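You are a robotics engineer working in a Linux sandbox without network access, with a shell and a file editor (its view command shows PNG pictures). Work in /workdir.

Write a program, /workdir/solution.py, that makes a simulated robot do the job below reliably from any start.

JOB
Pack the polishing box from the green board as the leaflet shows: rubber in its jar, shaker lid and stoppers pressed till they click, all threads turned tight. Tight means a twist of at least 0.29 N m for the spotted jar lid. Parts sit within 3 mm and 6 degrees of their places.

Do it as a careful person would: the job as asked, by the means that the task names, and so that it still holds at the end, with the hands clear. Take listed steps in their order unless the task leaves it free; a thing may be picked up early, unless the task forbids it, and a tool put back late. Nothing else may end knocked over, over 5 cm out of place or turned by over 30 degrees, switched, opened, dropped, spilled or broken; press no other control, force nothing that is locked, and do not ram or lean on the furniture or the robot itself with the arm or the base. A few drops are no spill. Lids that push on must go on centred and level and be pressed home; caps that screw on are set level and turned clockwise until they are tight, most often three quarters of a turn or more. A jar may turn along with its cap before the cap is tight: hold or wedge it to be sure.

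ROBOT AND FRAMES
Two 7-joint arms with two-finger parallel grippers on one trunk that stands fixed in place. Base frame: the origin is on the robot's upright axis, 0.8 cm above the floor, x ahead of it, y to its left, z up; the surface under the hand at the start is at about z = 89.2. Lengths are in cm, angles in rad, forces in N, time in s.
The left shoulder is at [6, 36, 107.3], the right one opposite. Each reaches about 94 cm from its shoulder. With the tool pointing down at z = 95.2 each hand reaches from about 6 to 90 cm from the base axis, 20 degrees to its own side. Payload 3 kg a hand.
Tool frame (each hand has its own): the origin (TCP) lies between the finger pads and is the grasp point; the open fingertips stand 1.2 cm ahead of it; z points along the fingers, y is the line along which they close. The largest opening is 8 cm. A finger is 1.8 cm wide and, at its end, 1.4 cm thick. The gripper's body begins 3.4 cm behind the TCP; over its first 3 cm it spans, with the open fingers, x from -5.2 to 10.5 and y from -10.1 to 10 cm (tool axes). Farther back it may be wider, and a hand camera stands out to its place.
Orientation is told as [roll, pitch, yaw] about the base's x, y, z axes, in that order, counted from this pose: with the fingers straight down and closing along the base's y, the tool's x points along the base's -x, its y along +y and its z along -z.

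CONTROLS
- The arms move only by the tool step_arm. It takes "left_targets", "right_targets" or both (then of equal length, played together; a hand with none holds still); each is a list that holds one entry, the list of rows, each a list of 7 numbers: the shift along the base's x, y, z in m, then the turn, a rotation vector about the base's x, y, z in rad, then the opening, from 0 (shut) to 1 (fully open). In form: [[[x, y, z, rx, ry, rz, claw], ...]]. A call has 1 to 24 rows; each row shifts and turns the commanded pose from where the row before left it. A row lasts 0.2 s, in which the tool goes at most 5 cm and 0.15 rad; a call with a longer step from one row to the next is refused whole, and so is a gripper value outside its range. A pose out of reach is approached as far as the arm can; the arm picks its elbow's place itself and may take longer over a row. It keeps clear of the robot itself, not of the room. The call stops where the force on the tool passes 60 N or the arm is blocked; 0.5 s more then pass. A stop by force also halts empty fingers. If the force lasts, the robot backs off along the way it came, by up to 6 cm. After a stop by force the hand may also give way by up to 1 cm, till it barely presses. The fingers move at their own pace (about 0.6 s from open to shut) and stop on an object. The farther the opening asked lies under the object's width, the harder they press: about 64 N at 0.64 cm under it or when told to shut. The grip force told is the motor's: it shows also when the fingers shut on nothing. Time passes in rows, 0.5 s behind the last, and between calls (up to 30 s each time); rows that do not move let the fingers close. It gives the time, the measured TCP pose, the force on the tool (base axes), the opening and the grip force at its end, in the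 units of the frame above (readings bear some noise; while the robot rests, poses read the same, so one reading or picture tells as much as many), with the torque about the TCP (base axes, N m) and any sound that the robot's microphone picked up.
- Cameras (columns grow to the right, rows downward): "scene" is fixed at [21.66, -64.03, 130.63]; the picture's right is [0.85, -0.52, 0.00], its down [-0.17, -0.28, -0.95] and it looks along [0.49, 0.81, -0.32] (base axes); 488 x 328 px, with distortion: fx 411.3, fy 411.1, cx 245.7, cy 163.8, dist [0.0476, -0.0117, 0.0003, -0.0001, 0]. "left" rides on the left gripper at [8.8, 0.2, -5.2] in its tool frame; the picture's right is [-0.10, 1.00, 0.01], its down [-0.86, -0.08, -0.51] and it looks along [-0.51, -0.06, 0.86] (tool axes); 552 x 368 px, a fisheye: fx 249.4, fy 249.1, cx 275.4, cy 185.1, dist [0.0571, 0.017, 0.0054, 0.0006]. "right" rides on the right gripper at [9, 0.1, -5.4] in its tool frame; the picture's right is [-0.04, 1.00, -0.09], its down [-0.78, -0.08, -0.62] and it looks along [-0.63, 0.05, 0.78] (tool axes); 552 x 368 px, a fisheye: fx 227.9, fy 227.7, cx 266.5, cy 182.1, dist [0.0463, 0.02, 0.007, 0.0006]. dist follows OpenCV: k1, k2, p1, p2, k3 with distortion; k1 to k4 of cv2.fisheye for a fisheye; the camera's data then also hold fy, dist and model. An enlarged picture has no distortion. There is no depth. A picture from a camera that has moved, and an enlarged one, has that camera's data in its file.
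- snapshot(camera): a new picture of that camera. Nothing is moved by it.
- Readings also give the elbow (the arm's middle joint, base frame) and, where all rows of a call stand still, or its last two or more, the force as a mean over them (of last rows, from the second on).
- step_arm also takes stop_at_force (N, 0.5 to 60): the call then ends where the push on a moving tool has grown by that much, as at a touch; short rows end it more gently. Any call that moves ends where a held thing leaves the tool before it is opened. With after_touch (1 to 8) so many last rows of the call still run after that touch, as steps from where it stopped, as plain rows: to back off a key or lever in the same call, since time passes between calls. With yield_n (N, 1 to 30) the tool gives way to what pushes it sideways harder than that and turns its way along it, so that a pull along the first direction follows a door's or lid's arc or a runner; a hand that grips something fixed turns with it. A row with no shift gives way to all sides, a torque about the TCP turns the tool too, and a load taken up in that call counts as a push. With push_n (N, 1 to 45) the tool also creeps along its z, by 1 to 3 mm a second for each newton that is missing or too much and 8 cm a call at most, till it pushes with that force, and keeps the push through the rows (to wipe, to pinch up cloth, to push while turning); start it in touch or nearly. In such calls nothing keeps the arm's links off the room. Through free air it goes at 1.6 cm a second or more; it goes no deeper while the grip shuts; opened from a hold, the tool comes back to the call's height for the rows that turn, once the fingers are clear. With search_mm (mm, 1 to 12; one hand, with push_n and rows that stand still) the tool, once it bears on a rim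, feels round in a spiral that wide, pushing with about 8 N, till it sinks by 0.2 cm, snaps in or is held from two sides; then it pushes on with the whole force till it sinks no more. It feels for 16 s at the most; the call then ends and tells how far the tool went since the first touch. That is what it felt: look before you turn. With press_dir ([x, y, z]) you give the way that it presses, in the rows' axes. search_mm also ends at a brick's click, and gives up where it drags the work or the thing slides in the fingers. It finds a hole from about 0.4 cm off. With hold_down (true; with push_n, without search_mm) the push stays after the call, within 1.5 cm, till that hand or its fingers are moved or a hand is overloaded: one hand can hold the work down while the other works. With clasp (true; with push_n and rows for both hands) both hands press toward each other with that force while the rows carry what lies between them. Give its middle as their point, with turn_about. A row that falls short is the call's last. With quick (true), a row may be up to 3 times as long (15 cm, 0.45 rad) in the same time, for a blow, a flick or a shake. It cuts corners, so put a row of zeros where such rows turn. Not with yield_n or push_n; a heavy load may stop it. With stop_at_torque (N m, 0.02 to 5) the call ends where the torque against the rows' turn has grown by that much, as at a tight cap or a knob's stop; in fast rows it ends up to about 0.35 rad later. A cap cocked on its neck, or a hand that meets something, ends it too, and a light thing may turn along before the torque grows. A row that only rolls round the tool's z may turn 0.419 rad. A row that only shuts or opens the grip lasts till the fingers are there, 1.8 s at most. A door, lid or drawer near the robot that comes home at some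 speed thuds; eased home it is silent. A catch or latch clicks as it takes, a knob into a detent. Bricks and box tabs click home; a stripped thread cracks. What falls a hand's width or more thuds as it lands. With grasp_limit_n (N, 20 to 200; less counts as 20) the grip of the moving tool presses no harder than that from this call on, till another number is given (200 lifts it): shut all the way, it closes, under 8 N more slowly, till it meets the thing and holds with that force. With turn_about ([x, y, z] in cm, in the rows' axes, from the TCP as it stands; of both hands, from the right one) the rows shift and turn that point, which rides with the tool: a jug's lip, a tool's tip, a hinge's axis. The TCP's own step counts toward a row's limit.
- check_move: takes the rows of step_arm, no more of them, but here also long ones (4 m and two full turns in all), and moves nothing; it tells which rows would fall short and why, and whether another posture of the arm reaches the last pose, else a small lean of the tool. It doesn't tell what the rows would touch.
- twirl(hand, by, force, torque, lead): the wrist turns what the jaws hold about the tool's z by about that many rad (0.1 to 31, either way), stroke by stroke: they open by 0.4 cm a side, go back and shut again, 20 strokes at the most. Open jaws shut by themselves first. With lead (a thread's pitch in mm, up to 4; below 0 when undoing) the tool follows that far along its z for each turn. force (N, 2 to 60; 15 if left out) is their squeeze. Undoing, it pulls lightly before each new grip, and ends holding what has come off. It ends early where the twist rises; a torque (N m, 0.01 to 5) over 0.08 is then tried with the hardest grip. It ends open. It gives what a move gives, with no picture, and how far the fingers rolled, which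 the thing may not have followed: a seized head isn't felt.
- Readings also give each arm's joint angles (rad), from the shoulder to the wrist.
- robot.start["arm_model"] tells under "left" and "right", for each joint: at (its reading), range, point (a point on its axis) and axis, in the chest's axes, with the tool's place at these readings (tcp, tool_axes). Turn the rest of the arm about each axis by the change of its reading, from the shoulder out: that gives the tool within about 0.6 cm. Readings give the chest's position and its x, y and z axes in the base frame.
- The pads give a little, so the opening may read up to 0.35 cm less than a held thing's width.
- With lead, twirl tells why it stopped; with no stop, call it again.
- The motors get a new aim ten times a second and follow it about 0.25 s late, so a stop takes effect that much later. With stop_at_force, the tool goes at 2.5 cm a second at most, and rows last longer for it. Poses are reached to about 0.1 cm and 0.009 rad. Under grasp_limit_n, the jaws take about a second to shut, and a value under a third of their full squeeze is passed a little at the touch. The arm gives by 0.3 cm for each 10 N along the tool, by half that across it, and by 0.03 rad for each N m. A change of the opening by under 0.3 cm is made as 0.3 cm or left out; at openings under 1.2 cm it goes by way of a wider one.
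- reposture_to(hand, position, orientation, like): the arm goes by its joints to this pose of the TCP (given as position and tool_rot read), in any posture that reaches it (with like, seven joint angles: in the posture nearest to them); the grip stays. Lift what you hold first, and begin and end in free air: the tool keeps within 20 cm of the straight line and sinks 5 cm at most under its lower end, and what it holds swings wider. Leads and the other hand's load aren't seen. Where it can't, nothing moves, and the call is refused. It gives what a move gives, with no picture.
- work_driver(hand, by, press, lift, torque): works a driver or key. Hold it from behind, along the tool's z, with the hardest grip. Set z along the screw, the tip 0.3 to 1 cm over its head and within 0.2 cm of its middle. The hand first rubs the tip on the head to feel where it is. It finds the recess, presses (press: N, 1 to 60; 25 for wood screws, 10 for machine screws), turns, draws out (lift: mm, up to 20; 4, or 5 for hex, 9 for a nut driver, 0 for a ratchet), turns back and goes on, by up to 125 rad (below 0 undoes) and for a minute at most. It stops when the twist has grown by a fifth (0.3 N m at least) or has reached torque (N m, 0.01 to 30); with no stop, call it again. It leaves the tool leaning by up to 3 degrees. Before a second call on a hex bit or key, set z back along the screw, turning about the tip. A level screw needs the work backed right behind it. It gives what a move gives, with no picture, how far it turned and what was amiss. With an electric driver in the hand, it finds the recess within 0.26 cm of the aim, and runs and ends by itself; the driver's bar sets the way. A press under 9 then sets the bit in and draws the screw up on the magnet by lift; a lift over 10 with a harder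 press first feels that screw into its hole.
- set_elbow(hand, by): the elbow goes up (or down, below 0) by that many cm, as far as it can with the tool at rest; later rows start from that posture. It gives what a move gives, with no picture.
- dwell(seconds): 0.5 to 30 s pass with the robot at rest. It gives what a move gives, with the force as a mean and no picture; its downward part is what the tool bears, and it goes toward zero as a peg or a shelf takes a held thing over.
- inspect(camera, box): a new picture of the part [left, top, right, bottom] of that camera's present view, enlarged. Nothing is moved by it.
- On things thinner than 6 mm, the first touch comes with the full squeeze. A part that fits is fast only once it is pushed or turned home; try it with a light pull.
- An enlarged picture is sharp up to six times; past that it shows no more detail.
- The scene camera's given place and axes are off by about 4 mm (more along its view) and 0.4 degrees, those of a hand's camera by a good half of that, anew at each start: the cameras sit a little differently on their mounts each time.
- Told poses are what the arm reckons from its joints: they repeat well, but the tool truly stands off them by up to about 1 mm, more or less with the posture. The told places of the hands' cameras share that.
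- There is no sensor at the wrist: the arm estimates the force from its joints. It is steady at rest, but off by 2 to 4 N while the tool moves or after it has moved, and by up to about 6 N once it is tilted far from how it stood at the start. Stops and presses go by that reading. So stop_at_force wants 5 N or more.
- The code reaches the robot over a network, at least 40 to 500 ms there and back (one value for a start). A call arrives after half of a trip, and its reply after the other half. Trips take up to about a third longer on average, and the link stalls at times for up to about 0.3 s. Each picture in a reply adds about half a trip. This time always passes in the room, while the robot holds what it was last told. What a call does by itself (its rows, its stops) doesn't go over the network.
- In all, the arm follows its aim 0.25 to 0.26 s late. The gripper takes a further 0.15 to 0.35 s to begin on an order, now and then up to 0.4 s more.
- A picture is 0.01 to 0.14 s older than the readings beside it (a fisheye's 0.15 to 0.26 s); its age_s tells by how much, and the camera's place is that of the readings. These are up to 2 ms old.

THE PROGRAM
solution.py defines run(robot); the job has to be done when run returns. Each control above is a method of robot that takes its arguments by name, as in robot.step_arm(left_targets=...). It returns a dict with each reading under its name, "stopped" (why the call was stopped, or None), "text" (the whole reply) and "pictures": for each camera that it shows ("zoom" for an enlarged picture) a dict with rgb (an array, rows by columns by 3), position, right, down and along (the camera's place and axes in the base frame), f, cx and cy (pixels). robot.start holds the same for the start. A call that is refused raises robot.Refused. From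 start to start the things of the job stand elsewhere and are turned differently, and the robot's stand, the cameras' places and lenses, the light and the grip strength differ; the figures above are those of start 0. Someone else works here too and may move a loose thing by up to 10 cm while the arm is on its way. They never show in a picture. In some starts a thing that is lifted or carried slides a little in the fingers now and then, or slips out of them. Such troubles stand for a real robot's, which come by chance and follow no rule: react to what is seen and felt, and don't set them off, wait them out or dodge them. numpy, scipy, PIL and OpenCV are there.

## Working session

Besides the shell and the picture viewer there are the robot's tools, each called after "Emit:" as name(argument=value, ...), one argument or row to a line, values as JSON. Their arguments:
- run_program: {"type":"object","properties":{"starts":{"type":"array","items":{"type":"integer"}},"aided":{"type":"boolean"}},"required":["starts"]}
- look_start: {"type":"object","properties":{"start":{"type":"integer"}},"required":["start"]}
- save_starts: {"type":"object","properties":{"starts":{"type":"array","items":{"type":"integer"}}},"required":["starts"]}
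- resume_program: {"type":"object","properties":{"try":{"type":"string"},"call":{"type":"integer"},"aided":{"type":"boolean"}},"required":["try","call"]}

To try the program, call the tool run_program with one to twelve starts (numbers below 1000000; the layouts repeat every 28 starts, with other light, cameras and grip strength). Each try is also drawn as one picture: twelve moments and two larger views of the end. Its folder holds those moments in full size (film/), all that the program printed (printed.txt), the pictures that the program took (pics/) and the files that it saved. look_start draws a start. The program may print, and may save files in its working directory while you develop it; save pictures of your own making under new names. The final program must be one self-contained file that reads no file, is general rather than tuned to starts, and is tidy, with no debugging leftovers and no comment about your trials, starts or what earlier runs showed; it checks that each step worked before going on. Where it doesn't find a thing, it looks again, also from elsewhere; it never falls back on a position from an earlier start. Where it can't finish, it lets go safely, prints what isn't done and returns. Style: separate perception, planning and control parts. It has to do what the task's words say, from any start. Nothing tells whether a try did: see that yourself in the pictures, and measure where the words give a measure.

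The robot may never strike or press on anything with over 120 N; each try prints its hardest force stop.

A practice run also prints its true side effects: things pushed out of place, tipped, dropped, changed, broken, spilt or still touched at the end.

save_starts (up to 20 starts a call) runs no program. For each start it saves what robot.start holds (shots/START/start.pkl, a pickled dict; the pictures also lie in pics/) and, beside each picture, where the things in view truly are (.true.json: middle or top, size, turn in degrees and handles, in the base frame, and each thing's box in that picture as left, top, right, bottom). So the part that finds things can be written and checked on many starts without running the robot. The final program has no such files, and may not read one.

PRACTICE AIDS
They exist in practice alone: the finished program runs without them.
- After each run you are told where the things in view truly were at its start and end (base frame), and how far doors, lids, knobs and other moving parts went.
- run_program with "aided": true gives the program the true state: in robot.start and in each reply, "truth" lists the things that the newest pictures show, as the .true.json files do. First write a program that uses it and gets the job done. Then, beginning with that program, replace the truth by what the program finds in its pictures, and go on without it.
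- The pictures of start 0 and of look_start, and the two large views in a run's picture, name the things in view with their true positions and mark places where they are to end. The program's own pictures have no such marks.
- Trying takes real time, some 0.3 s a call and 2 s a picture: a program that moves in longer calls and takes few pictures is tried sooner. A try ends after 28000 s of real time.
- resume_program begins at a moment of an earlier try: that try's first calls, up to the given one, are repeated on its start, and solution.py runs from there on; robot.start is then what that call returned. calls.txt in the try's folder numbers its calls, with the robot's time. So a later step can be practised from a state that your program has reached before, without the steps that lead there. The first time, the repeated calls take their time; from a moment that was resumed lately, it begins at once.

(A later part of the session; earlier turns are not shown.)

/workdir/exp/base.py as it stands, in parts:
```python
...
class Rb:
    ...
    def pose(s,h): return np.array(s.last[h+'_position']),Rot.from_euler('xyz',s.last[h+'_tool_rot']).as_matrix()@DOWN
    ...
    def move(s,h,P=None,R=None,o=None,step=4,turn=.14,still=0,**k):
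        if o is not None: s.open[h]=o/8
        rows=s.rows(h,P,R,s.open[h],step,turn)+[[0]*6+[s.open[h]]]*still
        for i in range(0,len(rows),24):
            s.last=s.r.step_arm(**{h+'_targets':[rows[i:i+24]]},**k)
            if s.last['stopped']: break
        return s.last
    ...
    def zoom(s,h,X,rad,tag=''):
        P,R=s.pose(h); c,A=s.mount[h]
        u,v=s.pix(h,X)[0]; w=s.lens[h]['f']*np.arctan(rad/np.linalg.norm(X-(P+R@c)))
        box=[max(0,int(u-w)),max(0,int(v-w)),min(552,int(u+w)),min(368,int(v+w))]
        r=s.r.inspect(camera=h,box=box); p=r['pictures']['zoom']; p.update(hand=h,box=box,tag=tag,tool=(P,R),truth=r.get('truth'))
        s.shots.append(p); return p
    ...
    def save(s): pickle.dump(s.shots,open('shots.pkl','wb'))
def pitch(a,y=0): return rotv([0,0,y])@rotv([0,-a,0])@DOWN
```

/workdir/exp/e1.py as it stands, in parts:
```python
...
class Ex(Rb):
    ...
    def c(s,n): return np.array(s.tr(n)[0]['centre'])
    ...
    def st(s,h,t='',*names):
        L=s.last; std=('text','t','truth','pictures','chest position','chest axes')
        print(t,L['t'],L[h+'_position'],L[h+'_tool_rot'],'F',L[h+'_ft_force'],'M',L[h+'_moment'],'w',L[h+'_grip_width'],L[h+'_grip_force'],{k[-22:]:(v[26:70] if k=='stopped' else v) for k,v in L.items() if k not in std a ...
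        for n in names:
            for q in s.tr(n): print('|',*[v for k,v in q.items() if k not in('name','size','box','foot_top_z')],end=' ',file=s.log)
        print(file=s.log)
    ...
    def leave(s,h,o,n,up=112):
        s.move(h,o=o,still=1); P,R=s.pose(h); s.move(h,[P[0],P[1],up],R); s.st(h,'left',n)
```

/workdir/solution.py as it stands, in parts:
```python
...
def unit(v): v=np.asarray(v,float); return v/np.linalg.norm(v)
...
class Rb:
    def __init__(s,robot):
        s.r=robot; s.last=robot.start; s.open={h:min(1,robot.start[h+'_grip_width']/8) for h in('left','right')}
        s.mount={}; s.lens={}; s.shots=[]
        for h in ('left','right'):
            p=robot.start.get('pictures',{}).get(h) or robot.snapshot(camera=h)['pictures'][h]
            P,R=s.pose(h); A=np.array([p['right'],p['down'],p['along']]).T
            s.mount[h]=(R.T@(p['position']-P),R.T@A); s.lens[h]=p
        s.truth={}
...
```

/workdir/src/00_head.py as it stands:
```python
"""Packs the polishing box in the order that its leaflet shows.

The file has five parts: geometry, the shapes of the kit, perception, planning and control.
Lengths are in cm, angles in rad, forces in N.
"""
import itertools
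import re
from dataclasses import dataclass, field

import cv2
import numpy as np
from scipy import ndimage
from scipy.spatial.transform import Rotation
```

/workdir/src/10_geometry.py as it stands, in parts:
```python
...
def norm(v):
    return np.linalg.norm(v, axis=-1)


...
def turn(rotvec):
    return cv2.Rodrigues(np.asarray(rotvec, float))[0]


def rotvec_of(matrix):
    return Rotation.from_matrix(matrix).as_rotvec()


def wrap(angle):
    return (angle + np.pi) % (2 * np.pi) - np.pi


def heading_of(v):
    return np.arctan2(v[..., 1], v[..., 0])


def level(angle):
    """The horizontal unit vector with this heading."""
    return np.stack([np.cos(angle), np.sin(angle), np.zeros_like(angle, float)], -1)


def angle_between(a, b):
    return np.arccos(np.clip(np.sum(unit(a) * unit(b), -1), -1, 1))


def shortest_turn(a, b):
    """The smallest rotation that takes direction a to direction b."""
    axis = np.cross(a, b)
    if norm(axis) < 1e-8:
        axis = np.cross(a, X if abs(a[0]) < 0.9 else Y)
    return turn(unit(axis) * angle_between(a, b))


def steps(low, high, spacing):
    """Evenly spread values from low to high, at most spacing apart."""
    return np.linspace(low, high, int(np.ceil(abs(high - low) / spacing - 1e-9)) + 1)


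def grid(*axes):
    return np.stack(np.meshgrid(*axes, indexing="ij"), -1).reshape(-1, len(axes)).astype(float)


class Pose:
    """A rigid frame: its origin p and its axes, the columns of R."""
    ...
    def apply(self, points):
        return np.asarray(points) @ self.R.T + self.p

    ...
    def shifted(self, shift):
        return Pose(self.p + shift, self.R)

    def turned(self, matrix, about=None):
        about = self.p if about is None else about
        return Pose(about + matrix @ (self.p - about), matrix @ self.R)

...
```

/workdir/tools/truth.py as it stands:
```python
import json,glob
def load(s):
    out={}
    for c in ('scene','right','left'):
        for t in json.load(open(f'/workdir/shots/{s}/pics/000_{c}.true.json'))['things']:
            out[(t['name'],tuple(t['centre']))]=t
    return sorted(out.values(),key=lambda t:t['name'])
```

```bash
cd /workdir; cat $(ls -d runs/* | tail -1)/log.txt
```

```text
down 67.7 [63.37, 8.83, 100.5] [-0.002, 0.002, 1.405] F [-0.5, 0.4, 0.4] M [-0.03, -0.03, 0.09] w 5.5 28.5 {'stopped': 'nd): the force on the tool changed by as muc'} | [63.4, 8.8, 99.7] 87.0 0 | [63.4, 8.8, 96.4] 138.0 0 
search 75.5 [63.14, 8.86, 100.51] [-0.016, -0.004, 1.41] F [1.9, 1.2, -0.4] M [0.04, 0.12, 0.05] w 5.5 28.6 {'stopped': 'd): it sank and bears again, or is held from', ' since the first touch': [-0.22, 0.02, 0.02]} | [63.1, 8.8, 99.7] 87.0 1 | [63.2, 8.9, 96.4] 146.0 1 
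turn 77.1 [63.19, 8.86, 100.46] [-0.014, -0.002, 0.915] F [-1.2, 2.5, 19.3] M [0.34, 0.35, -0.01] w 5.47 47.7 {} | [63.2, 8.8, 99.7] 59.0 1 | [63.2, 8.8, 96.4] 144.0 1 
turn 78.7 [63.21, 8.85, 100.41] [-0.011, -0.009, 0.412] F [-1.1, 2.8, 18.9] M [0.34, 0.24, 0.03] w 5.47 47.9 {} | [63.2, 8.8, 99.6] 30.0 1 | [63.3, 8.8, 96.4] 144.0 1 
turn 80.3 [63.28, 8.85, 100.37] [-0.009, -0.009, -0.087] F [-1.4, 2.8, 19.5] M [0.44, -0.01, 0.09] w 5.47 47.8 {} | [63.3, 8.8, 99.6] 1.0 0 | [63.3, 8.8, 96.4] 143.0 0 
turn 81.9 [63.29, 8.85, 100.34] [-0.007, -0.01, -0.586] F [-2.4, 3.4, 18.5] M [0.32, -0.14, 0.03] w 5.47 48.0 {} | [63.3, 8.8, 99.6] -27.0 0 | [63.3, 8.8, 96.4] 143.0 0 
turn 83.5 [63.34, 8.85, 100.3] [-0.007, -0.011, -1.089] F [-2.2, 3.6, 21.4] M [0.14, -0.1, 0.11] w 5.47 47.8 {} | [63.3, 8.8, 99.5] -56.0 0 | [63.3, 8.8, 96.4] 143.0 0 
turn 85.1 [63.33, 8.84, 100.27] [-0.004, -0.009, -1.588] F [0.0, 2.1, 19.5] M [-0.14, -0.04, 0.14] w 5.47 47.8 {} | [63.3, 8.8, 99.5] -85.0 0 | [63.3, 8.8, 96.4] 143.0 0 
turn 86.7 [63.31, 8.8, 100.24] [-0.004, -0.005, -2.089] F [0.2, 2.5, 19.3] M [-0.22, -0.08, -0.01] w 5.47 48.0 {} | [63.3, 8.8, 99.5] -113.0 0 | [63.3, 8.8, 96.4] 143.0 0 
turn 88.3 [63.29, 8.79, 100.21] [-0.004, -0.002, -2.588] F [1.2, 4.4, 21.4] M [-0.14, -0.13, 0.13] w 5.47 47.9 {} | [63.3, 8.8, 99.4] -142.0 0 | [63.3, 8.8, 96.4] 143.0 0 
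turn 89.9 [63.36, 8.75, 100.19] [-0.007, 0.0, -3.082] F [1.7, 2.8, 18.4] M [-0.19, -0.07, 0.18] w 5.47 47.3 {} | [63.3, 8.8, 99.4] -170.0 0 | [63.4, 8.8, 96.4] 136.0 0 
left 93.1 [63.14, 8.82, 110.98] [-0.012, -0.005, -3.093] F [-0.5, 0.3, -0.2] M [0.05, -0.14, 0.05] w 7.48 0.0 {} | [65.9, 1.2, 93.3] -99.0 0 
```

```bash
cd /workdir; tail -6 runs/009_start24/calls.txt
cat exp/base.py exp/e1.py - > solution.py <<'E'
def run(robot):
    b=Ex(robot); A=np.array; h='left'; Z=A([0,0,1.]); b.open[h]=0
    b.move(h,o=7,still=2)
    P=b.c('jar lid')+.4*Z
    b.move(h,P,pitch(0,-1.2)); b.move(h,P,pitch(0,.8)); b.st(h,'back','jar lid','rubber jar')
    b.move(h,o=0,still=2,grasp_limit_n=200); b.st(h,'grip','jar lid','rubber jar')
    for f in (3,3,10,10,20,20,30,30,38,38,45,45,45):
        b.last=robot.step_arm(left_targets=[[[0,0,0,0,0,0,0]]*3+[[0,0,0,0,0,-.04,0]]*6],push_n=f,stop_at_torque=.8); b.st(h,f'turn {f}','jar lid','rubber jar')
        if b.last['stopped']: break
    b.zoom(h,b.pose(h)[0]-2*Z,5,'lid')
    b.leave(h,7.5,'polishing box')
    b.save()
E
```

```text
48 86.7 s step_arm
49 88.3 s step_arm
50 89.9 s step_arm
51 90.0 s inspect
52 91.9 s step_arm
53 93.1 s step_arm
```

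Emit:
resume_program(
  try="009_start24",
  call=50,
  aided=true,
)

```text
start 24: the program ran to its end; ended at 132 s after 22 calls; force stops 0; side effects: none; picture: runs/010_start24/film.png
truly, at the start (base frame, cm): stone polish bottle middle [73.5, -19.9, 95.7], turned -145.0 degrees; stone spirit bottle middle [74.5, -24.5, 95.7], turned 34.0 degrees; stone oil bottle middle [66.3, -15.5, 95.7], turned -144.0 degrees; small rubber jar middle [77.1, 18.5, 94.2], turned 139.0 degrees; small polishing rubber middle [81.5, 30.5, 92.3], turned -164.0 degrees; pumice shaker middle [66.3, 21.1, 93.0], turned -101.0 degrees; short polish brush middle [61.4, 27.8, 97.1], turned -115.0 degrees; shellac stick middle [60.8, -14.6, 91.4], turned 151.0 degrees; small cork block middle [62.5, -26.4, 93.0], turned -38.0 degrees; cork stopper middle [59.6, -21.9, 91.9], turned -81.0 degrees; cork stopper middle [48.2, -16.0, 90.7], turned -73.0 degrees; cork stopper middle [47.0, -26.0, 90.7], turned 136.0 degrees; spotted jar lid middle [70.1, 35.5, 90.3], turned -94.0 degrees; shaker lid middle [67.8, 27.2, 91.3], turned 138.0 degrees; checked polishing rubber middle [79.4, 38.7, 91.8]; fitted polishing box middle [65.9, 1.2, 93.3], turned -100.0 degrees
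truly, at the end (base frame, cm): stone polish bottle middle [73.5, -19.9, 95.7], turned -145.0 degrees; stone spirit bottle middle [74.6, -24.6, 95.7], turned 34.0 degrees; stone oil bottle middle [66.3, -15.5, 95.7], turned -144.0 degrees; small rubber jar middle [63.6, 8.9, 96.4], turned -25.0 degrees; small polishing rubber middle [63.7, 9.0, 96.1], turned 19.0 degrees; pumice shaker middle [66.4, 21.1, 93.0], turned -101.0 degrees; short polish brush middle [61.5, 27.8, 97.1], turned -115.0 degrees; shellac stick middle [60.9, -14.7, 91.4], turned 143.0 degrees; small cork block middle [62.6, -26.4, 93.0], turned -38.0 degrees; cork stopper middle [59.6, -21.9, 91.9], turned -81.0 degrees; cork stopper middle [48.2, -16.0, 90.7], turned -73.0 degrees; cork stopper middle [47.0, -26.0, 90.7], turned 136.0 degrees; spotted jar lid middle [63.6, 8.9, 99.4], turned 6.0 degrees; shaker lid middle [67.8, 27.2, 91.3], turned 138.0 degrees; fitted polishing box middle [66.0, 1.2, 93.3], turned -100.0 degrees; baize work board middle [66.2, 1.1, 91.5], turned -100.0 degrees
```

```bash
cd /workdir; cat $(ls -d runs/* | tail -1)/log.txt
```

```text
back 94.8 [63.37, 8.97, 99.77] [0.004, 0.002, 0.794] F [-0.3, 1.4, -0.6] M [-0.09, -0.12, 0.07] w 7.03 0.1 {} | [63.4, 8.9, 99.4] -176.0 0 | [63.4, 8.9, 96.4] 138.0 0 
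grip 96.2 [63.37, 8.97, 99.77] [0.004, 0.002, 0.794] F [-0.3, 1.5, -0.6] M [-0.08, -0.12, 0.09] w 5.54 49.0 {} | [63.4, 9.0, 99.4] -176.0 0 | [63.4, 9.0, 96.4] 138.0 0 
turn 3 98.6 [63.38, 8.89, 99.75] [0.003, 0.002, 0.56] F [-1.6, 1.6, 3.0] M [-0.05, 0.06, -0.01] w 5.54 49.1 {} | [63.4, 8.9, 99.4] 171.0 0 | [63.4, 8.9, 96.4] 125.0 0 
turn 3 101.0 [63.4, 8.94, 99.75] [0.002, 0.0, 0.32] F [-0.8, -1.4, 5.3] M [0.18, 0.02, 0.01] w 5.54 48.8 {} | [63.4, 8.9, 99.4] 157.0 0 | [63.4, 8.9, 96.4] 111.0 0 
turn 10 103.3 [63.43, 8.9, 99.75] [0.002, 0.0, 0.082] F [-2.5, 1.1, 10.5] M [0.08, -0.01, 0.09] w 5.54 48.8 {} | [63.4, 8.9, 99.4] 144.0 0 | [63.4, 8.9, 96.4] 97.0 0 
turn 10 105.7 [63.38, 8.91, 99.75] [0.002, -0.002, -0.164] F [-1.9, -1.3, 10.5] M [0.16, 0.1, 0.08] w 5.54 48.8 {} | [63.4, 8.9, 99.4] 129.0 0 | [63.4, 8.9, 96.4] 83.0 0 
turn 20 108.1 [63.48, 8.84, 99.75] [0.002, -0.005, -0.4] F [-2.2, -0.2, 19.3] M [0.11, 0.25, 0.11] w 5.54 48.5 {} | [63.5, 8.8, 99.4] 116.0 0 | [63.5, 8.8, 96.4] 70.0 0 
turn 20 110.5 [63.47, 8.83, 99.75] [0.004, -0.007, -0.644] F [-2.5, 0.3, 21.6] M [-0.11, 0.09, 0.18] w 5.54 48.4 {} | [63.5, 8.8, 99.4] 102.0 0 | [63.5, 8.8, 96.4] 56.0 0 
turn 30 112.9 [63.5, 8.83, 99.74] [0.004, -0.01, -0.878] F [-3.2, 3.2, 30.8] M [-0.18, 0.14, 0.21] w 5.54 48.9 {} | [63.5, 8.8, 99.4] 89.0 0 | [63.5, 8.8, 96.3] 49.0 0 
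turn 30 115.3 [63.53, 8.88, 99.74] [0.003, -0.01, -1.112] F [-3.6, 2.7, 30.2] M [0.06, 0.25, 0.17] w 5.54 48.8 {} | [63.5, 8.9, 99.4] 75.0 0 | [63.5, 8.9, 96.3] 38.0 0 
turn 38 117.8 [63.53, 8.86, 99.73] [0.007, -0.011, -1.356] F [-4.7, 3.2, 39.1] M [0.0, 0.46, 0.28] w 5.54 48.9 {} | [63.5, 8.9, 99.4] 61.0 0 | [63.5, 8.9, 96.3] 30.0 0 
turn 38 120.2 [63.53, 8.84, 99.73] [0.007, -0.009, -1.592] F [-5.2, 4.5, 38.6] M [-0.06, 0.36, 0.25] w 5.54 49.0 {} | [63.5, 8.8, 99.4] 48.0 0 | [63.5, 8.8, 96.3] 16.0 0 
turn 45 122.6 [63.6, 8.87, 99.73] [0.008, -0.007, -1.831] F [-6.9, 5.3, 45.0] M [0.04, 0.38, 0.41] w 5.54 49.1 {} | [63.6, 8.9, 99.4] 34.0 0 | [63.6, 8.9, 96.3] 3.0 0 
turn 45 125.2 [63.55, 8.83, 99.73] [0.009, -0.003, -2.072] F [-7.7, 3.9, 46.5] M [0.21, 0.35, 0.39] w 5.54 48.7 {} | [63.5, 8.8, 99.4] 20.0 0 | [63.5, 8.8, 96.3] -11.0 0 
turn 45 127.7 [63.6, 8.86, 99.73] [0.008, 0.002, -2.311] F [-7.2, 5.9, 45.8] M [-0.03, 0.44, 0.39] w 5.54 49.8 {} | [63.6, 8.9, 99.4] 7.0 0 | [63.6, 8.9, 96.3] -25.0 0 
left 131.6 [63.35, 9.04, 109.52] [0.005, 0.002, -2.322] F [-1.1, 0.8, -0.9] M [-0.01, -0.2, -0.05] w 7.53 0.1 {} | [66.0, 1.2, 93.3] -100.0 0 
```

```bash
cd /workdir; tail -5 runs/010_start24/calls.txt
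cat exp/base.py exp/e1.py - > solution.py <<'E'
def run(robot):
    b=Ex(robot); A=np.array; h='left'; Z=A([0,0,1.]); b.open[h]=0
    def regrip():
        b.move(h,o=7,still=2)
        P=b.c('jar lid')+.4*Z
        b.move(h,P,pitch(0,-1.2)); b.move(h,P,pitch(0,.8)); b.move(h,P,pitch(0,.8)); b.st(h,'back','jar lid','rubber jar')
        b.move(h,o=0,still=2,grasp_limit_n=200)
        b.move(h,still=5,push_n=45); b.st(h,'push','jar lid','rubber jar')
    def go(t,rows,**k):
        b.last=robot.step_arm(left_targets=[[list(map(float,r)) for r in rows]],**k); b.st(h,t,'jar lid','rubber jar','board')
    T=[[0,0,0,0,0,-.04,0]]*6; S=[[0]*7]
    regrip()
    go('still',S*3)
    for i in range(3): go('plain',T)
    for k in range(2):
        go('deeper',[[0,0,-.0012,0,0,0,0]]+S*2)
        for i in range(3): go('plain',T)
    regrip()
    for k in range(4):
        x=b.pose(h)[1][:,0]
        go('tilt',[[0,0,0,*(x*.025),0]]+S*2,push_n=40,turn_about=[0,0,-5.6])
        for i in range(2): go('turn',T[:4],push_n=40)
    b.leave(h,7.5,'polishing box')
    b.save()
E
```

```text
68 125.2 s step_arm
69 127.7 s step_arm
70 127.8 s inspect
71 130.2 s step_arm
72 131.6 s step_arm
```

Emit:
resume_program(
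  try="010_start24",
  call=69,
  aided=true,
)

```text
start 24: the program ran to its end; ended at 192 s after 40 calls; force stops 0; side effects: none; picture: runs/011_start24/film.png
truly, at the start (base frame, cm): stone polish bottle middle [73.5, -19.9, 95.7], turned -145.0 degrees; stone spirit bottle middle [74.5, -24.5, 95.7], turned 34.0 degrees; stone oil bottle middle [66.3, -15.5, 95.7], turned -144.0 degrees; small rubber jar middle [77.1, 18.5, 94.2], turned 139.0 degrees; small polishing rubber middle [81.5, 30.5, 92.3], turned -164.0 degrees; pumice shaker middle [66.3, 21.1, 93.0], turned -101.0 degrees; short polish brush middle [61.4, 27.8, 97.1], turned -115.0 degrees; shellac stick middle [60.8, -14.6, 91.4], turned 151.0 degrees; small cork block middle [62.5, -26.4, 93.0], turned -38.0 degrees; cork stopper middle [59.6, -21.9, 91.9], turned -81.0 degrees; cork stopper middle [48.2, -16.0, 90.7], turned -73.0 degrees; cork stopper middle [47.0, -26.0, 90.7], turned 136.0 degrees; spotted jar lid middle [70.1, 35.5, 90.3], turned -94.0 degrees; shaker lid middle [67.8, 27.2, 91.3], turned 138.0 degrees; checked polishing rubber middle [79.4, 38.7, 91.8]; fitted polishing box middle [65.9, 1.2, 93.3], turned -100.0 degrees
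truly, at the end (base frame, cm): stone polish bottle middle [73.6, -20.0, 95.7], turned -145.0 degrees; stone spirit bottle middle [74.7, -24.6, 95.7], turned 34.0 degrees; stone oil bottle middle [66.4, -15.6, 95.7], turned -144.0 degrees; small rubber jar middle [63.6, 8.9, 96.4], turned 142.0 degrees; small polishing rubber middle [63.5, 8.8, 96.1], turned -171.0 degrees; pumice shaker middle [66.5, 21.0, 93.0], turned -101.0 degrees; short polish brush middle [61.6, 27.7, 97.1], turned -115.0 degrees; shellac stick middle [61.0, -14.7, 91.4], turned 143.0 degrees; small cork block middle [62.7, -26.5, 93.0], turned -38.0 degrees; cork stopper middle [59.7, -21.9, 91.9], turned -81.0 degrees; cork stopper middle [48.2, -16.0, 90.7], turned -73.0 degrees; cork stopper middle [47.0, -26.0, 90.7], turned 136.0 degrees; spotted jar lid middle [63.6, 8.9, 99.4], turned 173.0 degrees; shaker lid middle [68.0, 27.1, 91.3], turned 138.0 degrees; fitted polishing box middle [66.2, 1.1, 93.3], turned -100.0 degrees; baize work board middle [66.3, 1.1, 91.5], turned -100.0 degrees
```

```bash
cd /workdir; cat $(ls -d runs/* | tail -1)/log.txt | tr -d ','
```

```text
back 137.2 [63.58 8.94 99.75] [-0.002 0.002 0.8] F [-0.4 -0.4 -0.6] M [0.11 -0.14 0.02] w 7.03 0.0 {} | [63.6 8.9 99.4] 6.0 0 | [63.6 8.9 96.4] -25.0 0 
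push 141.1 [63.63 8.92 99.72] [-0.004 0.002 0.798] F [-11.1 7.3 45.0] M [0.42 0.52 -0.02] w 5.54 49.0 {} | [63.6 8.9 99.4] 6.0 0 | [63.6 8.9 96.3] -25.0 0 
still 142.5 [63.65 8.89 99.75] [-0.004 0.0 0.8] F [-10.4 6.7 44.7] M [0.39 0.5 0.02] w 5.54 48.9 {} | [63.6 8.9 99.4] 6.0 0 | [63.6 8.9 96.3] -25.0 0 | [66.2 1.1 91.5] -100.0 0 
plain 144.5 [63.64 8.89 99.75] [-0.003 -0.005 0.574] F [-14.7 7.9 45.4] M [0.15 0.32 0.38] w 5.54 48.6 {} | [63.6 8.9 99.4] -7.0 0 | [63.6 8.9 96.3] -38.0 0 | [66.2 1.1 91.5] -100.0 0 
plain 146.4 [63.68 8.89 99.75] [-0.005 -0.012 0.332] F [-11.4 6.3 44.8] M [0.48 0.17 0.28] w 5.54 48.9 {} | [63.7 8.9 99.4] -20.0 0 | [63.7 8.9 96.3] -52.0 0 | [66.2 1.1 91.5] -100.0 0 
plain 148.3 [63.68 8.88 99.75] [-0.005 -0.016 0.092] F [-11.7 8.9 45.1] M [0.2 0.08 0.4] w 5.54 49.1 {} | [63.7 8.9 99.4] -34.0 0 | [63.6 8.9 96.3] -65.0 0 | [66.2 1.1 91.5] -100.0 0 
deeper 149.5 [63.68 8.87 99.74] [-0.005 -0.015 0.085] F [-11.4 8.9 46.5] M [0.2 0.15 0.25] w 5.54 48.9 {} | [63.7 8.9 99.4] -35.0 0 | [63.7 8.9 96.3] -66.0 0 | [66.2 1.1 91.5] -100.0 0 
plain 151.3 [63.71 8.88 99.73] [-0.002 -0.018 -0.147] F [-12.0 8.6 47.0] M [-0.06 0.08 0.4] w 5.54 48.6 {} | [63.7 8.9 99.4] -48.0 0 | [63.7 8.9 96.3] -79.0 0 | [66.2 1.1 91.5] -100.0 0 
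plain 153.1 [63.71 8.86 99.73] [-0.002 -0.021 -0.382] F [-11.4 9.3 46.9] M [-0.22 0.2 0.54] w 5.54 49.1 {} | [63.7 8.9 99.4] -61.0 0 | [63.7 8.9 96.3] -93.0 0 | [66.2 1.1 91.5] -100.0 0 
plain 154.9 [63.72 8.88 99.73] [-0.002 -0.021 -0.627] F [-10.3 9.5 46.8] M [-0.14 0.34 0.44] w 5.54 49.0 {} | [63.7 8.9 99.4] -75.0 0 | [63.7 8.9 96.3] -107.0 0 | [66.2 1.1 91.5] -100.0 0 
deeper 156.1 [63.73 8.86 99.73] [-0.002 -0.021 -0.635] F [-10.6 9.9 48.6] M [-0.13 0.36 0.23] w 5.54 49.1 {} | [63.7 8.9 99.4] -76.0 0 | [63.7 8.9 96.3] -107.0 0 | [66.2 1.1 91.5] -100.0 0 
plain 157.9 [63.74 8.83 99.73] [-0.002 -0.021 -0.862] F [-10.2 7.2 49.3] M [-0.16 0.41 0.37] w 5.54 49.3 {} | [63.7 8.8 99.4] -89.0 0 | [63.7 8.8 96.3] -120.0 0 | [66.2 1.1 91.5] -100.0 0 
plain 159.7 [63.72 8.83 99.73] [0.0 -0.022 -1.107] F [-13.3 8.2 50.0] M [-0.25 0.42 0.51] w 5.54 48.7 {} | [63.7 8.8 99.4] -103.0 0 | [63.7 8.8 96.3] -134.0 0 | [66.2 1.1 91.5] -100.0 0 
plain 161.5 [63.76 8.82 99.72] [-0.002 -0.019 -1.344] F [-9.0 6.7 49.2] M [-0.4 0.51 0.55] w 5.54 49.4 {} | [63.7 8.8 99.4] -116.0 0 | [63.7 8.8 96.3] -148.0 0 | [66.2 1.1 91.5] -100.0 0 
back 169.3 [63.74 8.71 99.72] [0.004 0.002 0.796] F [-0.3 2.0 0.2] M [-0.04 0.03 0.07] w 7.03 0.0 {} | [63.7 8.8 99.4] -116.0 0 | [63.7 8.8 96.4] -148.0 0 
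push 172.7 [63.68 8.74 99.76] [-0.005 -0.005 0.796] F [-13.1 8.1 44.7] M [0.2 0.48 -0.03] w 5.5 48.6 {} | [63.8 8.8 99.4] -116.0 0 | [63.8 8.8 96.3] -148.0 0 
tilt 173.9 [63.65 8.77 99.76] [-0.014 -0.004 0.795] F [-10.8 5.2 39.4] M [0.75 0.64 0.02] w 5.5 48.8 {} | [63.7 8.9 99.4] -116.0 1 | [63.7 8.8 96.3] -148.0 0 | [66.2 1.1 91.5] -100.0 0 
turn 175.3 [63.61 8.71 99.76] [-0.017 -0.007 0.644] F [-7.6 3.4 37.5] M [0.39 0.68 0.28] w 5.5 48.6 {} | [63.7 8.8 99.4] -125.0 1 | [63.7 8.7 96.3] -156.0 1 | [66.2 1.1 91.5] -100.0 0 
turn 176.7 [63.62 8.77 99.75] [-0.019 -0.008 0.487] F [-6.7 3.6 39.2] M [0.68 0.79 0.25] w 5.5 49.0 {} | [63.7 8.8 99.4] -134.0 1 | [63.7 8.8 96.3] -165.0 1 | [66.2 1.1 91.5] -100.0 0 
tilt 177.9 [63.6 8.88 99.8] [-0.031 -0.012 0.477] F [-7.5 3.4 39.9] M [0.87 0.84 0.09] w 5.5 48.8 {} | [63.7 8.9 99.4] -135.0 1 | [63.7 8.8 96.4] -166.0 1 | [66.2 1.1 91.5] -100.0 0 
turn 179.3 [63.56 8.88 99.8] [-0.035 -0.015 0.323] F [-7.2 3.5 39.8] M [0.8 0.68 0.18] w 5.5 48.7 {} | [63.7 8.9 99.4] -143.0 1 | [63.7 8.8 96.4] -175.0 1 | [66.2 1.1 91.5] -100.0 0 
turn 180.7 [63.63 8.86 99.79] [-0.029 -0.014 0.162] F [-8.5 3.5 37.7] M [0.81 0.35 0.26] w 5.5 49.2 {} | [63.7 8.8 99.4] -153.0 1 | [63.7 8.8 96.4] 176.0 1 | [66.2 1.1 91.5] -100.0 0 
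tilt 181.9 [63.64 9.03 99.82] [-0.061 -0.012 0.159] F [-7.8 3.7 39.9] M [0.88 0.23 0.03] w 5.5 48.7 {} | [63.8 9.0 99.5] -153.0 3 | [63.8 8.9 96.4] 176.0 3 | [66.2 1.1 91.5] -100.0 0 
turn 183.3 [63.63 9.03 99.82] [-0.056 -0.014 0.002] F [-9.5 2.6 40.7] M [0.89 0.13 0.21] w 5.5 48.2 {} | [63.8 9.0 99.5] -162.0 3 | [63.7 8.9 96.4] 167.0 2 | [66.3 1.1 91.5] -100.0 0 
turn 184.6 [63.69 9.05 99.81] [-0.051 -0.014 -0.159] F [-8.2 6.2 39.3] M [0.69 0.05 0.1] w 5.5 49.0 {} | [63.8 9.0 99.5] -171.0 2 | [63.8 8.9 96.4] 158.0 2 | [66.3 1.1 91.5] -100.0 0 
tilt 185.8 [63.73 9.19 99.83] [-0.077 -0.021 -0.162] F [-7.7 4.4 39.8] M [0.83 0.0 0.04] w 5.5 49.2 {} | [63.8 9.1 99.5] -171.0 4 | [63.8 9.0 96.4] 157.0 3 | [66.3 1.1 91.5] -100.0 0 
turn 187.2 [63.78 9.24 99.83] [-0.079 -0.014 -0.316] F [-7.5 4.0 41.0] M [0.87 0.09 0.2] w 5.5 48.6 {} | [63.9 9.2 99.5] 180.0 4 | [63.7 9.0 96.5] 149.0 4 | [66.3 1.1 91.5] -100.0 0 
turn 188.7 [63.75 9.2 99.82] [-0.073 -0.019 -0.476] F [-6.8 2.9 40.9] M [1.04 -0.24 0.27] w 5.5 48.4 {} | [63.8 9.1 99.5] 171.0 3 | [63.7 9.0 96.4] 139.0 3 | [66.3 1.1 91.5] -100.0 0 
left 192.3 [63.58 9.3 109.54] [-0.103 -0.005 -0.485] F [0.2 1.1 -1.8] M [-0.03 -0.02 -0.03] w 7.51 0.1 {} | [66.2 1.1 93.3] -100.0 0 
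```

```bash
cd /workdir
cat > src/25_kit.py <<'E'

# The kit. Places are given in the box's frame: the origin lies under its middle on the
# board, x runs along the row of bottles toward the brush, y from the front to that row.

LINE = True
BOX_SIZE = (24.2, 16.6, 5.0)
DECK = 4.6
BOARD_SIZE = (58.0, 26.0, 1.2)
BAIZE_SIZE = (56.4, 24.4)
POCKETS = {
    "polish": ((-7.8, 4.4), (4.76,)),
    "spirit": ((-0.5, 4.4), (4.16,)),
    "oil": ((6.2, 4.4), (3.56,)),
    "brush": ((10.2, 4.8), (1.0,)),
    "stick": ((10.2, 0.4), (1.44, 1.44)),
    "jar": ((-7.2, -3.8), (5.96,)),
    "shaker": ((-0.3, -4.2), (3.66,)),
    "block": ((7.2, -4.4), (6.76, 2.76)),
}

E
cat > src/30_view.py <<'E'

# ======================================================================================
# Perception
# ======================================================================================

CHANNELS = np.array([[0.4, 0.4, 0.2], [1.2, -1.2, 0], [0, 1.2, -1.2]], np.float32)


class View:
    """A picture with its camera, and the pose and opening of the hand that carries it."""

    def __init__(self, picture, hand=None, tool=None, opening=0.0):
        self.rgb = np.ascontiguousarray(picture["rgb"])
        self.told = Pose(picture["position"], np.c_[picture["right"], picture["down"], picture["along"]])
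        self.pose = self.told
        self.focal = np.array([picture["f"], picture.get("fy", picture["f"])])
        self.centre = np.array([picture["cx"], picture["cy"]])
        self.size = np.array(self.rgb.shape[1::-1])
        self.model, self.dist = picture.get("model"), picture.get("dist")
        self.hand, self.tool, self.opening = hand, tool, opening
        self.smooth = cv2.GaussianBlur(self.rgb.astype(np.float32), (0, 0), 0.7) @ CHANNELS.T
        self.maps = {}

    def project(self, points, pose=None):
        q = (pose or self.pose).local(points)
        if self.model == "fisheye":
            r = np.maximum(norm(q[..., :2]), 1e-9)
            angle = np.minimum(np.arctan2(r, q[..., 2]), 1.5)
            scale = angle * np.polyval([*self.dist[::-1], 1], angle ** 2) / r
        else:
            scale = 1 / np.maximum(q[..., 2], 0.1)
            if self.model:
                r2 = np.minimum((norm(q[..., :2]) * scale) ** 2, 2)
                scale = scale * (1 + self.dist[0] * r2 + self.dist[1] * r2 ** 2)
        return q[..., :2] * scale[..., None] * self.focal + self.centre

    def scale_at(self, point):
        """Pixels per cm at this point."""
        return self.focal[0] / max(self.pose.local(point)[2], 1.0)

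    def shows(self, points):
        """Which points lie inside the picture and are not behind the camera's own hand."""
        pixels = self.project(points)
        seen = ((pixels > 3) & (pixels < self.size - 4)).all(-1)
        if self.tool is not None:
            local, eye = self.tool.local(points), self.tool.local(self.pose.p)
            for low, high in finger_boxes(self.opening) + [PALM]:
                seen &= ~crosses_box(local, eye, np.subtract(low, 0.12), np.add(high, 0.12))
        return seen

    def snap(self, points, tangents, reach):
        """Looks across each edge point for the nearest clear edge within reach pixels.

        Gives the pixels found, the edges' normals in the picture and weights from 0 to 1.
        """
        pixels = self.project(points)
        along = unit(self.project(points + 0.01 * tangents) - pixels)
        across = along[:, ::-1] * [1, -1]
        offsets = np.arange(-np.ceil(reach) - 2, np.ceil(reach) + 2.1, 0.5)
        spots = (pixels[:, None, None] + offsets[:, None, None] * across[:, None, None]
                 + np.arange(-3, 3.1, 1.5)[:, None] * along[:, None, None])
        profile = sample(self.smooth, spots).mean(2)
        contrast = norm(profile[:, 4:] - profile[:, :-4]) / (profile[..., 0].mean(1)[:, None] + 12)
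        left, middle, right, offsets = contrast[:, :-2], contrast[:, 1:-1], contrast[:, 2:], offsets[3:-3]
        clear = middle ** 2 / (middle ** 2 + 0.09 ** 2) * ((middle >= left) & (middle > right))
        best = (clear * middle ** 0.2 * np.exp(-(offsets / reach) ** 2)).argmax(1)
        left, middle, right, clear = (a[np.arange(len(best)), best] for a in (left, middle, right, clear))
        fine = np.clip(0.25 * (left - right) / np.minimum(left - 2 * middle + right, -1e-6), -0.25, 0.25)
        return pixels + (offsets[best] + fine)[:, None] * across, across, clear


def sample(image, pixels):
    """The image's values at these pixels, interpolated."""
    flat = pixels.reshape(-1, 2).astype(np.float32)
    padded = np.pad(flat, ((0, -len(flat) % 1024 or 1024), (0, 0))).reshape(-1, 1024, 2)
    values = cv2.remap(image, padded, None, cv2.INTER_LINEAR, borderMode=cv2.BORDER_REPLICATE)
    return values.reshape(-1, *image.shape[2:])[:len(flat)].reshape(*pixels.shape[:-1], *image.shape[2:])


def edge_map(view, slack):
    """For eight directions, how clear an edge runs within slack pixels of each pixel."""
    slack = int(np.clip(round(slack), 1, 16))
    if ("edges", slack) not in view.maps:
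        image = cv2.GaussianBlur(view.smooth, (0, 0), 0.5 + 0.1 * slack)
        light = cv2.blur(image[..., 0], (9, 9)) + 12
        dx, dy = (cv2.Sobel(image, -1, *order, scale=0.25 + 0.012 * slack) for order in ((1, 0), (0, 1)))
        xx, yy, xy = (np.sum(a * b, -1) / light ** 2 for a, b in ((dx, dx), (dy, dy), (dx, dy)))
        disc = cv2.getStructuringElement(cv2.MORPH_ELLIPSE, (2 * slack - 1,) * 2)
        layers = []
        for angle in np.arange(8) * np.pi / 4:
            aligned = np.maximum((xx - yy) * np.float32(np.cos(angle)) + 2 * xy * np.float32(np.sin(angle)), 0)
            layer = aligned ** 3 / ((xx + yy) ** 2 + 1e-12) / (xx + yy + 0.07 ** 2)
            layers.append(cv2.GaussianBlur(cv2.dilate((255 * layer).astype(np.uint8), disc), (0, 0), 0.5 * slack))
        view.maps["edges", slack] = np.stack(layers)
    return view.maps["edges", slack]


def edge_votes(view, points, tangents, shifts, slack):
    """How well the edges show in the view for each shift of them, allowing slack cm."""
    layers = edge_map(view, slack * view.scale_at(points.mean(0)))
    along = view.project(points + 0.01 * tangents) - view.project(points)
    layer = np.round(heading_of(along) * 8 / np.pi + 4).astype(int) % 8
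    pixels = np.round(view.project(points + shifts[:, None])).astype(int)
    inside = ((pixels >= 0) & (pixels < view.size)).all(-1)
    pixels = pixels * inside[..., None]
    return np.where(inside, layers[layer, pixels[..., 1], pixels[..., 0]], 70).mean(1) / 255


def edge_equations(view, points, tangents, reach):
    """For each edge point: how the picture's edge moves with the point, the misfit in pixels,
    and a weight that fades for faint and for distant edges."""
    found, across, clear = view.snap(points, tangents, reach)
    pixels = view.project(points)
    slopes = np.stack([np.sum((view.project(points + 0.01 * e) - pixels) * across, -1) / 0.01 for e in np.eye(3)], -1)
    misfit = np.sum((found - pixels) * across, -1)
    return slopes, misfit, clear / (1 + (2 * misfit / reach) ** 2) ** 2

E
cat > src/35_box.py <<'E'

def pocket_edges(names, spacing):
    loops = [loop_points(np.array([*POCKETS[name][0], DECK]), POCKETS[name][1], spacing) for name in names]
    return np.vstack([points for points, _ in loops]), np.vstack([tangents for _, tangents in loops])


def find_baize(views, height):
    """The rough pose of the green board in wide pictures, or None."""
    cells = grid(np.arange(10, 130), np.arange(-90, 90), [height])
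    votes = []
    for view in views:
        red, green, blue = np.log(cv2.GaussianBlur(view.rgb, (0, 0), 1).astype(np.float32) + 8).transpose(2, 0, 1)
        greenness = np.clip((green - 0.6 * red - 0.4 * blue - 0.08) / 0.08, 0, 1) * (green > red) * (green > blue)
        votes.append(sample(greenness, view.project(cells)) * view.shows(cells))
    votes = np.sqrt(np.mean(votes, 0)).reshape(120, 180).astype(np.float32)
    best, found = 0.25, None
    for yaw in np.radians(np.arange(-180, 0, 2)):
        local = abs(grid(np.arange(-36, 37), np.arange(-36, 37), [0]) @ turn(yaw * Z))[:, :2]
        baize = (local < np.array(BAIZE_SIZE) / 2).all(1)
        free = baize & (local > np.array(BOX_SIZE[:2]) / 2).any(1)
        border = ~baize & (local < np.array(BAIZE_SIZE) / 2 + 4).all(1)
        match = cv2.filter2D(votes, -1, (free / free.sum() - border / free.sum()).reshape(73, 73))
        if match.max() > best:
            best, found = match.max(), Pose(cells[match.argmax()], turn(yaw * Z))
    return found


def find_box(view, guess):
    """The box's pose from its pockets in one picture, searched near the guess, or None."""
    points, tangents = pocket_edges(POCKETS, 1.2)
    sight = guess.apply(DECK * Z) - view.pose.p
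    places = grid(steps(-5, 5, 0.4), steps(-5, 5, 0.4), [0])
    shifts = np.vstack([places + rise * sight / sight[2] for rise in (-2, -0.7, 0.7, 2)])
    best, box = 0, guess
    for yaw in np.radians(np.r_[-12:13:2, 168:193:2]):
        pose = guess.turned(turn(yaw * Z))
        votes = edge_votes(view, pose.apply(points), tangents @ pose.R.T, shifts, 0.3)
        if votes.max() > best:
            best, box = votes.max(), pose.shifted(shifts[votes.argmax()])
    box, match = fit_drawing(box, *pocket_edges(POCKETS, 0.3), [view], (10, 10, 8, 6, 4, 3, 2), 5.0)
    return box if match > 0.5 else None


def fit_drawing(pose, points, tangents, views, reaches, rise, hidden=None):
    """Fits place and heading of a level set of edges, whose height may be off by about rise.

    Gives the pose and the share of the edges that were found.
    """
    start, match = pose, 0.0
    stiffness = np.array([0.01, 0.01, (3 / rise) ** 2, 1.0])
    seen = [view.shows(pose.apply(points)) for view in views]
    if hidden:
        seen = [shown & ~hidden(pose.apply(points), view.pose.p) for view, shown in zip(views, seen)]
    if np.sum(seen) < 25:
        return pose, match
    for reach in reaches:
        rows, misfits, weights = [], [], []
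        for view, shown in zip(views, seen):
            placed = pose.apply(points[shown])
            slopes, misfit, weight = edge_equations(view, placed, tangents[shown] @ pose.R.T, reach)
            rows.append(np.c_[slopes, np.cross(placed - pose.p, slopes)[:, 2]])
            misfits.append(misfit)
            weights.append(weight)
        rows, misfits, weights = np.vstack(rows), np.concatenate(misfits), np.concatenate(weights)
        change = np.linalg.solve(rows.T * weights @ rows + np.diag(stiffness),
                                 rows.T @ (weights * misfits) + stiffness * np.r_[start.p - pose.p, 0])
        pose, match = pose.turned(turn(change[3] * Z)).shifted(change[:3]), weights.mean()
    return pose, match


def calibrate(views, box):
    """Finds how a hand's camera truly sits, from its views of the box, whose height is known.

    Gives the camera's offset from its told pose, and the box's pose.
    """
    points, tangents = pocket_edges(POCKETS, 0.25)
    sightings = []
    for view in views:
        pose, match = fit_drawing(box, points, tangents, [view], (22, 22, 16, 12, 8, 6, 4, 3, 2), 5.0)
        if match > 0.5:
            seen = view.shows(pose.apply(points))
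            sightings.append((view, points[seen], *view.snap(pose.apply(points[seen]), tangents[seen] @ pose.R.T, 2)))

    def unpack(x):
        return Pose(x[:3], turn(x[3:6])), box.turned(turn(x[8] * Z)).shifted([x[6], x[7], 0])

    def misfits(x):
        offset, pose = unpack(x)
        return np.concatenate([clear * np.sum((view.project(pose.apply(local), view.told * offset) - found) * across, -1)
                               for view, local, found, across, clear in sightings] + [x / spread])

    spread = np.array([0.3, 0.3, 0.3, 0.006, 0.006, 0.006, 2, 2, 0.1])
    return unpack(optimize.least_squares(misfits, np.zeros(9), x_scale=spread, loss="soft_l1").x)

E
cat > src/27_hand.py <<'E'

# The hand, as boxes in the tool's frame.

HANDS = ("left", "right")
DOWN = np.diag([-1.0, 1.0, -1.0])
TIP = 1.2
WIDEST = 8.0
PALM = ((-2.1, -10.3, -6.0), (2.1, 10.3, -3.4))
HAND_BOXES = [
    PALM,
    ((-2.7, -10.3, -8.0), (2.7, 10.3, -6.0)),
    ((-3.2, -10.4, -11.5), (3.2, 10.4, -8.0)),
    ((-3.6, -9.0, -15.0), (3.6, 9.0, -11.5)),
    ((-4.4, -3.5, -24.0), (4.4, 3.5, -10.5)),
    ((-5.3, -2.5, -8.2), (-2.7, 2.5, -4.3)),
    ((2.7, -0.8, -9.8), (7.5, 0.8, -6.5)),
    ((7.3, -1.7, -8.3), (11.0, 1.7, -4.7)),
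]


def finger_boxes(opening):
    """Pad, slant and root of both fingers."""
    boxes = []
    for half, inner, outer, back, front in ((0.9, 0, 1.4, -0.5, TIP), (1.0, 0.8, 2.1, -1.4, -0.5),
                                            (1.05, 1.2, 2.65, -3.4, -1.4)):
        for side in (-1, 1):
            near, far = sorted((side * (opening / 2 + inner), side * (opening / 2 + outer)))
            boxes.append(((-half, near, back), (half, far, front)))
    return boxes

E
cat > src/50_arm.py <<'E'

# ======================================================================================
# Planning
# ======================================================================================

def tool_axes(lean, spin):
    """The tool's axes: pointing down, spun about the vertical, then leant by a rotation vector."""
    return turn(lean) @ turn(spin * Z) @ DOWN


def lean_and_spin(R):
    lean = shortest_turn(-Z, R[:, 2])
    return rotvec_of(lean), heading_of(-(lean.T @ R)[:, 0])


@dataclass
class Postures:
    """Where an arm's joints lie for a batch of tool poses, and how awkward each pose is."""
    elbow: np.ndarray
    wrist: np.ndarray
    spare: np.ndarray
    cost: np.ndarray


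class ArmModel:
    """One arm, taken to keep its elbow up."""

    def __init__(self, model, chest):
        points, axes = np.array(model["point"]), np.array(model["axis"])
        self.shoulder = chest + points[0]
        self.side = np.sign(self.shoulder[1])
        self.upper, self.fore = norm(points[3] - points[0]), norm(points[4] - points[3])
        self.crank = np.arcsin(norm(np.cross(unit(points[4] - points[3]), axes[4])))
        hand = np.array(model["tcp"]) - points[4]
        self.length, self.offset = abs(hand @ axes[6]), norm(np.cross(hand, axes[6]))
        self.bend_range = model["range"][5]
        self.roll_range = np.sort(self.side * np.array(model["range"][6]))

    def postures(self, p, R):
        """Solves the arm for tool places p (n by 3) and axes R (n by 3 by 3)."""
        z = R[:, :, 2]
        flange = p - self.length * z - self.shoulder
        hinge = level(heading_of(flange) + np.pi / 2)
        for _ in range(8):
            wrist = flange - self.offset * unit(np.cross(z, hinge))
            stretch, out = norm(wrist), level(heading_of(wrist))
            cosine = (stretch ** 2 + self.fore ** 2 - self.upper ** 2) / (2 * stretch * self.fore)
            slope = (np.arcsin(wrist[:, 2] / stretch) - np.arccos(np.clip(cosine, -1, 1)))[:, None]
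            forearm = np.cos(slope - self.crank) * out + np.sin(slope - self.crank) * Z
            normal, bent = np.cross(Z, out), np.cross(forearm, z)
            upright = np.sum(bent * normal, -1)
            hinge = unit(hinge + unit(bent * np.where(upright < -0.7 * norm(bent), -1, 1)[:, None] + 0.05 * normal))
        twist = angle_between(hinge, normal)
        bend = angle_between(forearm, z) * np.sign(np.sum(bent * hinge, -1))
        roll = np.arctan2(-np.sum(np.cross(hinge, R[:, :, 1]) * z, -1), np.sum(hinge * R[:, :, 1], -1))
        roll_left = np.ptp(self.roll_range) / 2 - abs(wrap(roll - self.roll_range.mean()))
        spare = self.upper + self.fore - stretch
        cost = (1.2 * np.exp(-np.maximum(spare, 0) / 1.2) + 2 * np.exp(-np.maximum(roll_left, 0) / 0.3)
                + 0.3 * twist ** 2 * (1 + 3 * np.exp(-(bend / 0.6) ** 2)) + 0.6 * np.exp(-2 * bend))
        fits = (spare > 0.1) & (stretch > 28) & (roll_left > 0.1) & (twist < 2.2) & (bend > self.bend_range[0] + 0.1)
        elbow = wrist - self.fore * (np.cos(slope) * out + np.sin(slope) * Z)
        return Postures(self.shoulder + elbow, self.shoulder + wrist, spare, np.where(fits, cost, np.inf))

    def attitude(self, tool):
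        """The tool's lean and spin, the spin counted so that it lies within the wrist's range."""
        lean, spin = lean_and_spin(tool.R)
        middle = heading_of(tool.p - self.length * tool.axis - self.shoulder) + self.roll_range.mean()
        return lean, middle + wrap(spin - middle)

    def sweep(self, start, end):
        """Poses from start to end that turn the wrist the way that it can go."""
        (lean0, spin0), (lean1, spin1) = self.attitude(start), self.attitude(end)
        count = max(norm(end.p - start.p) / 2.5, abs(spin1 - spin0) / 0.2, norm(lean1 - lean0) / 0.12, 1)
        return [Pose(start.p + t * (end.p - start.p), tool_axes(lean0 + t * (lean1 - lean0), spin0 + t * (spin1 - spin0)))
                for t in steps(0, 1, 1 / count)]


def stack(poses):
    return np.array([pose.p for pose in poses]), np.array([pose.R for pose in poses])

E
sed -i 's/^from scipy import ndimage/from scipy import ndimage, optimize/' src/00_head.py
cat > tools/build.py <<'E'
import sys,glob
s=''.join(open(f).read() for f in sorted(glob.glob('/workdir/src/*.py')))
open('/workdir/tools/sol.py','w').write(s)
if len(sys.argv)>1 and sys.argv[1]=='lib': sys.exit()
for f in sys.argv[1:]: s+='\n'+open(f).read()
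open('/workdir/solution.py','w').write(s.rstrip()+'\n')
compile(s,'solution.py','exec')
E
python3 tools/build.py lib; cat > exp/t1.py <<'E'
import sys,pickle,time; sys.path.insert(0,'/workdir/tools')
from sol import *
from truth import load
np.set_printoptions(precision=2,suppress=True)
o=[]
for s in list(range(28))+[28,29,32,40,56,60,1012,100000]:
    d=pickle.load(open(f'shots/{s}/start.pkl','rb'))
    V=[View(p) for p in d['pictures'].values()]
    t=time.time(); f=find_baize(V,91)
    b=[t for t in load(s if s!=4 else 32) if 'box' in t['name']][0]
    o.append('%d:%.1f,%.0f'%(s,norm(f.p[:2]-b['centre'][:2]),np.degrees(heading_of(f.R[:,0]))-b['yaw']) if f else f'{s}:None')
print(*o,time.time()-t)
d=pickle.load(open(f'shots/0/start.pkl','rb'))
m=ArmModel(d['arm_model']['left'],np.array(d['chest position']))
P=[([70,50,120],[0,0,-1.5]),([85,50,112],[0.078, 0.492, -2.979]),([96,50,104],[0.147, 0.787, -2.93]),([50,30,115],[-0.36, -1.388, -1.204]),([50,30,115],[0.066, 0.793, -1.466])]
print(m.postures(*stack([Pose(p,Rotation.from_euler('xyz',r).as_matrix()@DOWN) for p,r in P])))
E
python3 exp/t1.py
```

```text
0:0.8,0 1:0.4,-0 2:0.6,0 3:0.9,-1 4:0.6,1 5:0.6,-1 6:0.3,0 7:0.7,0 8:0.6,0 9:0.7,0 10:0.3,1 11:0.8,-1 12:0.5,1 13:1.3,-2 14:0.8,0 15:0.1,0 16:1.3,0 17:0.5,0 18:0.4,-1 19:0.5,-1 20:0.1,1 21:0.2,0 22:0.6,-1 23:0.2,0 24:0.2,0 25:0.6,0 26:1.0,1 27:0.2,-1 28:0.6,0 29:0.9,-0 32:0.6,1 40:0.5,1 56:1.6,0 60:0.8,1 1012:0.6,1 100000:0.5,1 0.14656329154968262
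Postures(elbow=array([[ 23.5 ,  39.82, 134.6 ],
       [ 29.23,  40.45, 129.82],
       [ 36.82,  40.98, 116.89],
       [  9.34,  37.2 , 139.76],
       [  7.88,  35.1 , 139.89]]), wrist=array([[ 61.41,  48.12, 140.7 ],
       [ 67.63,  47.81, 126.12],
       [ 75.35,  47.21, 112.46],
       [ 43.2 ,  49.44, 124.05],
       [ 42.83,  18.55, 132.98]]), spare=array([ 6.12,  6.42,  1.5 , 28.99, 23.77]), cost=array([0.04, 0.67, 1.26, 0.45, 0.16]))
```

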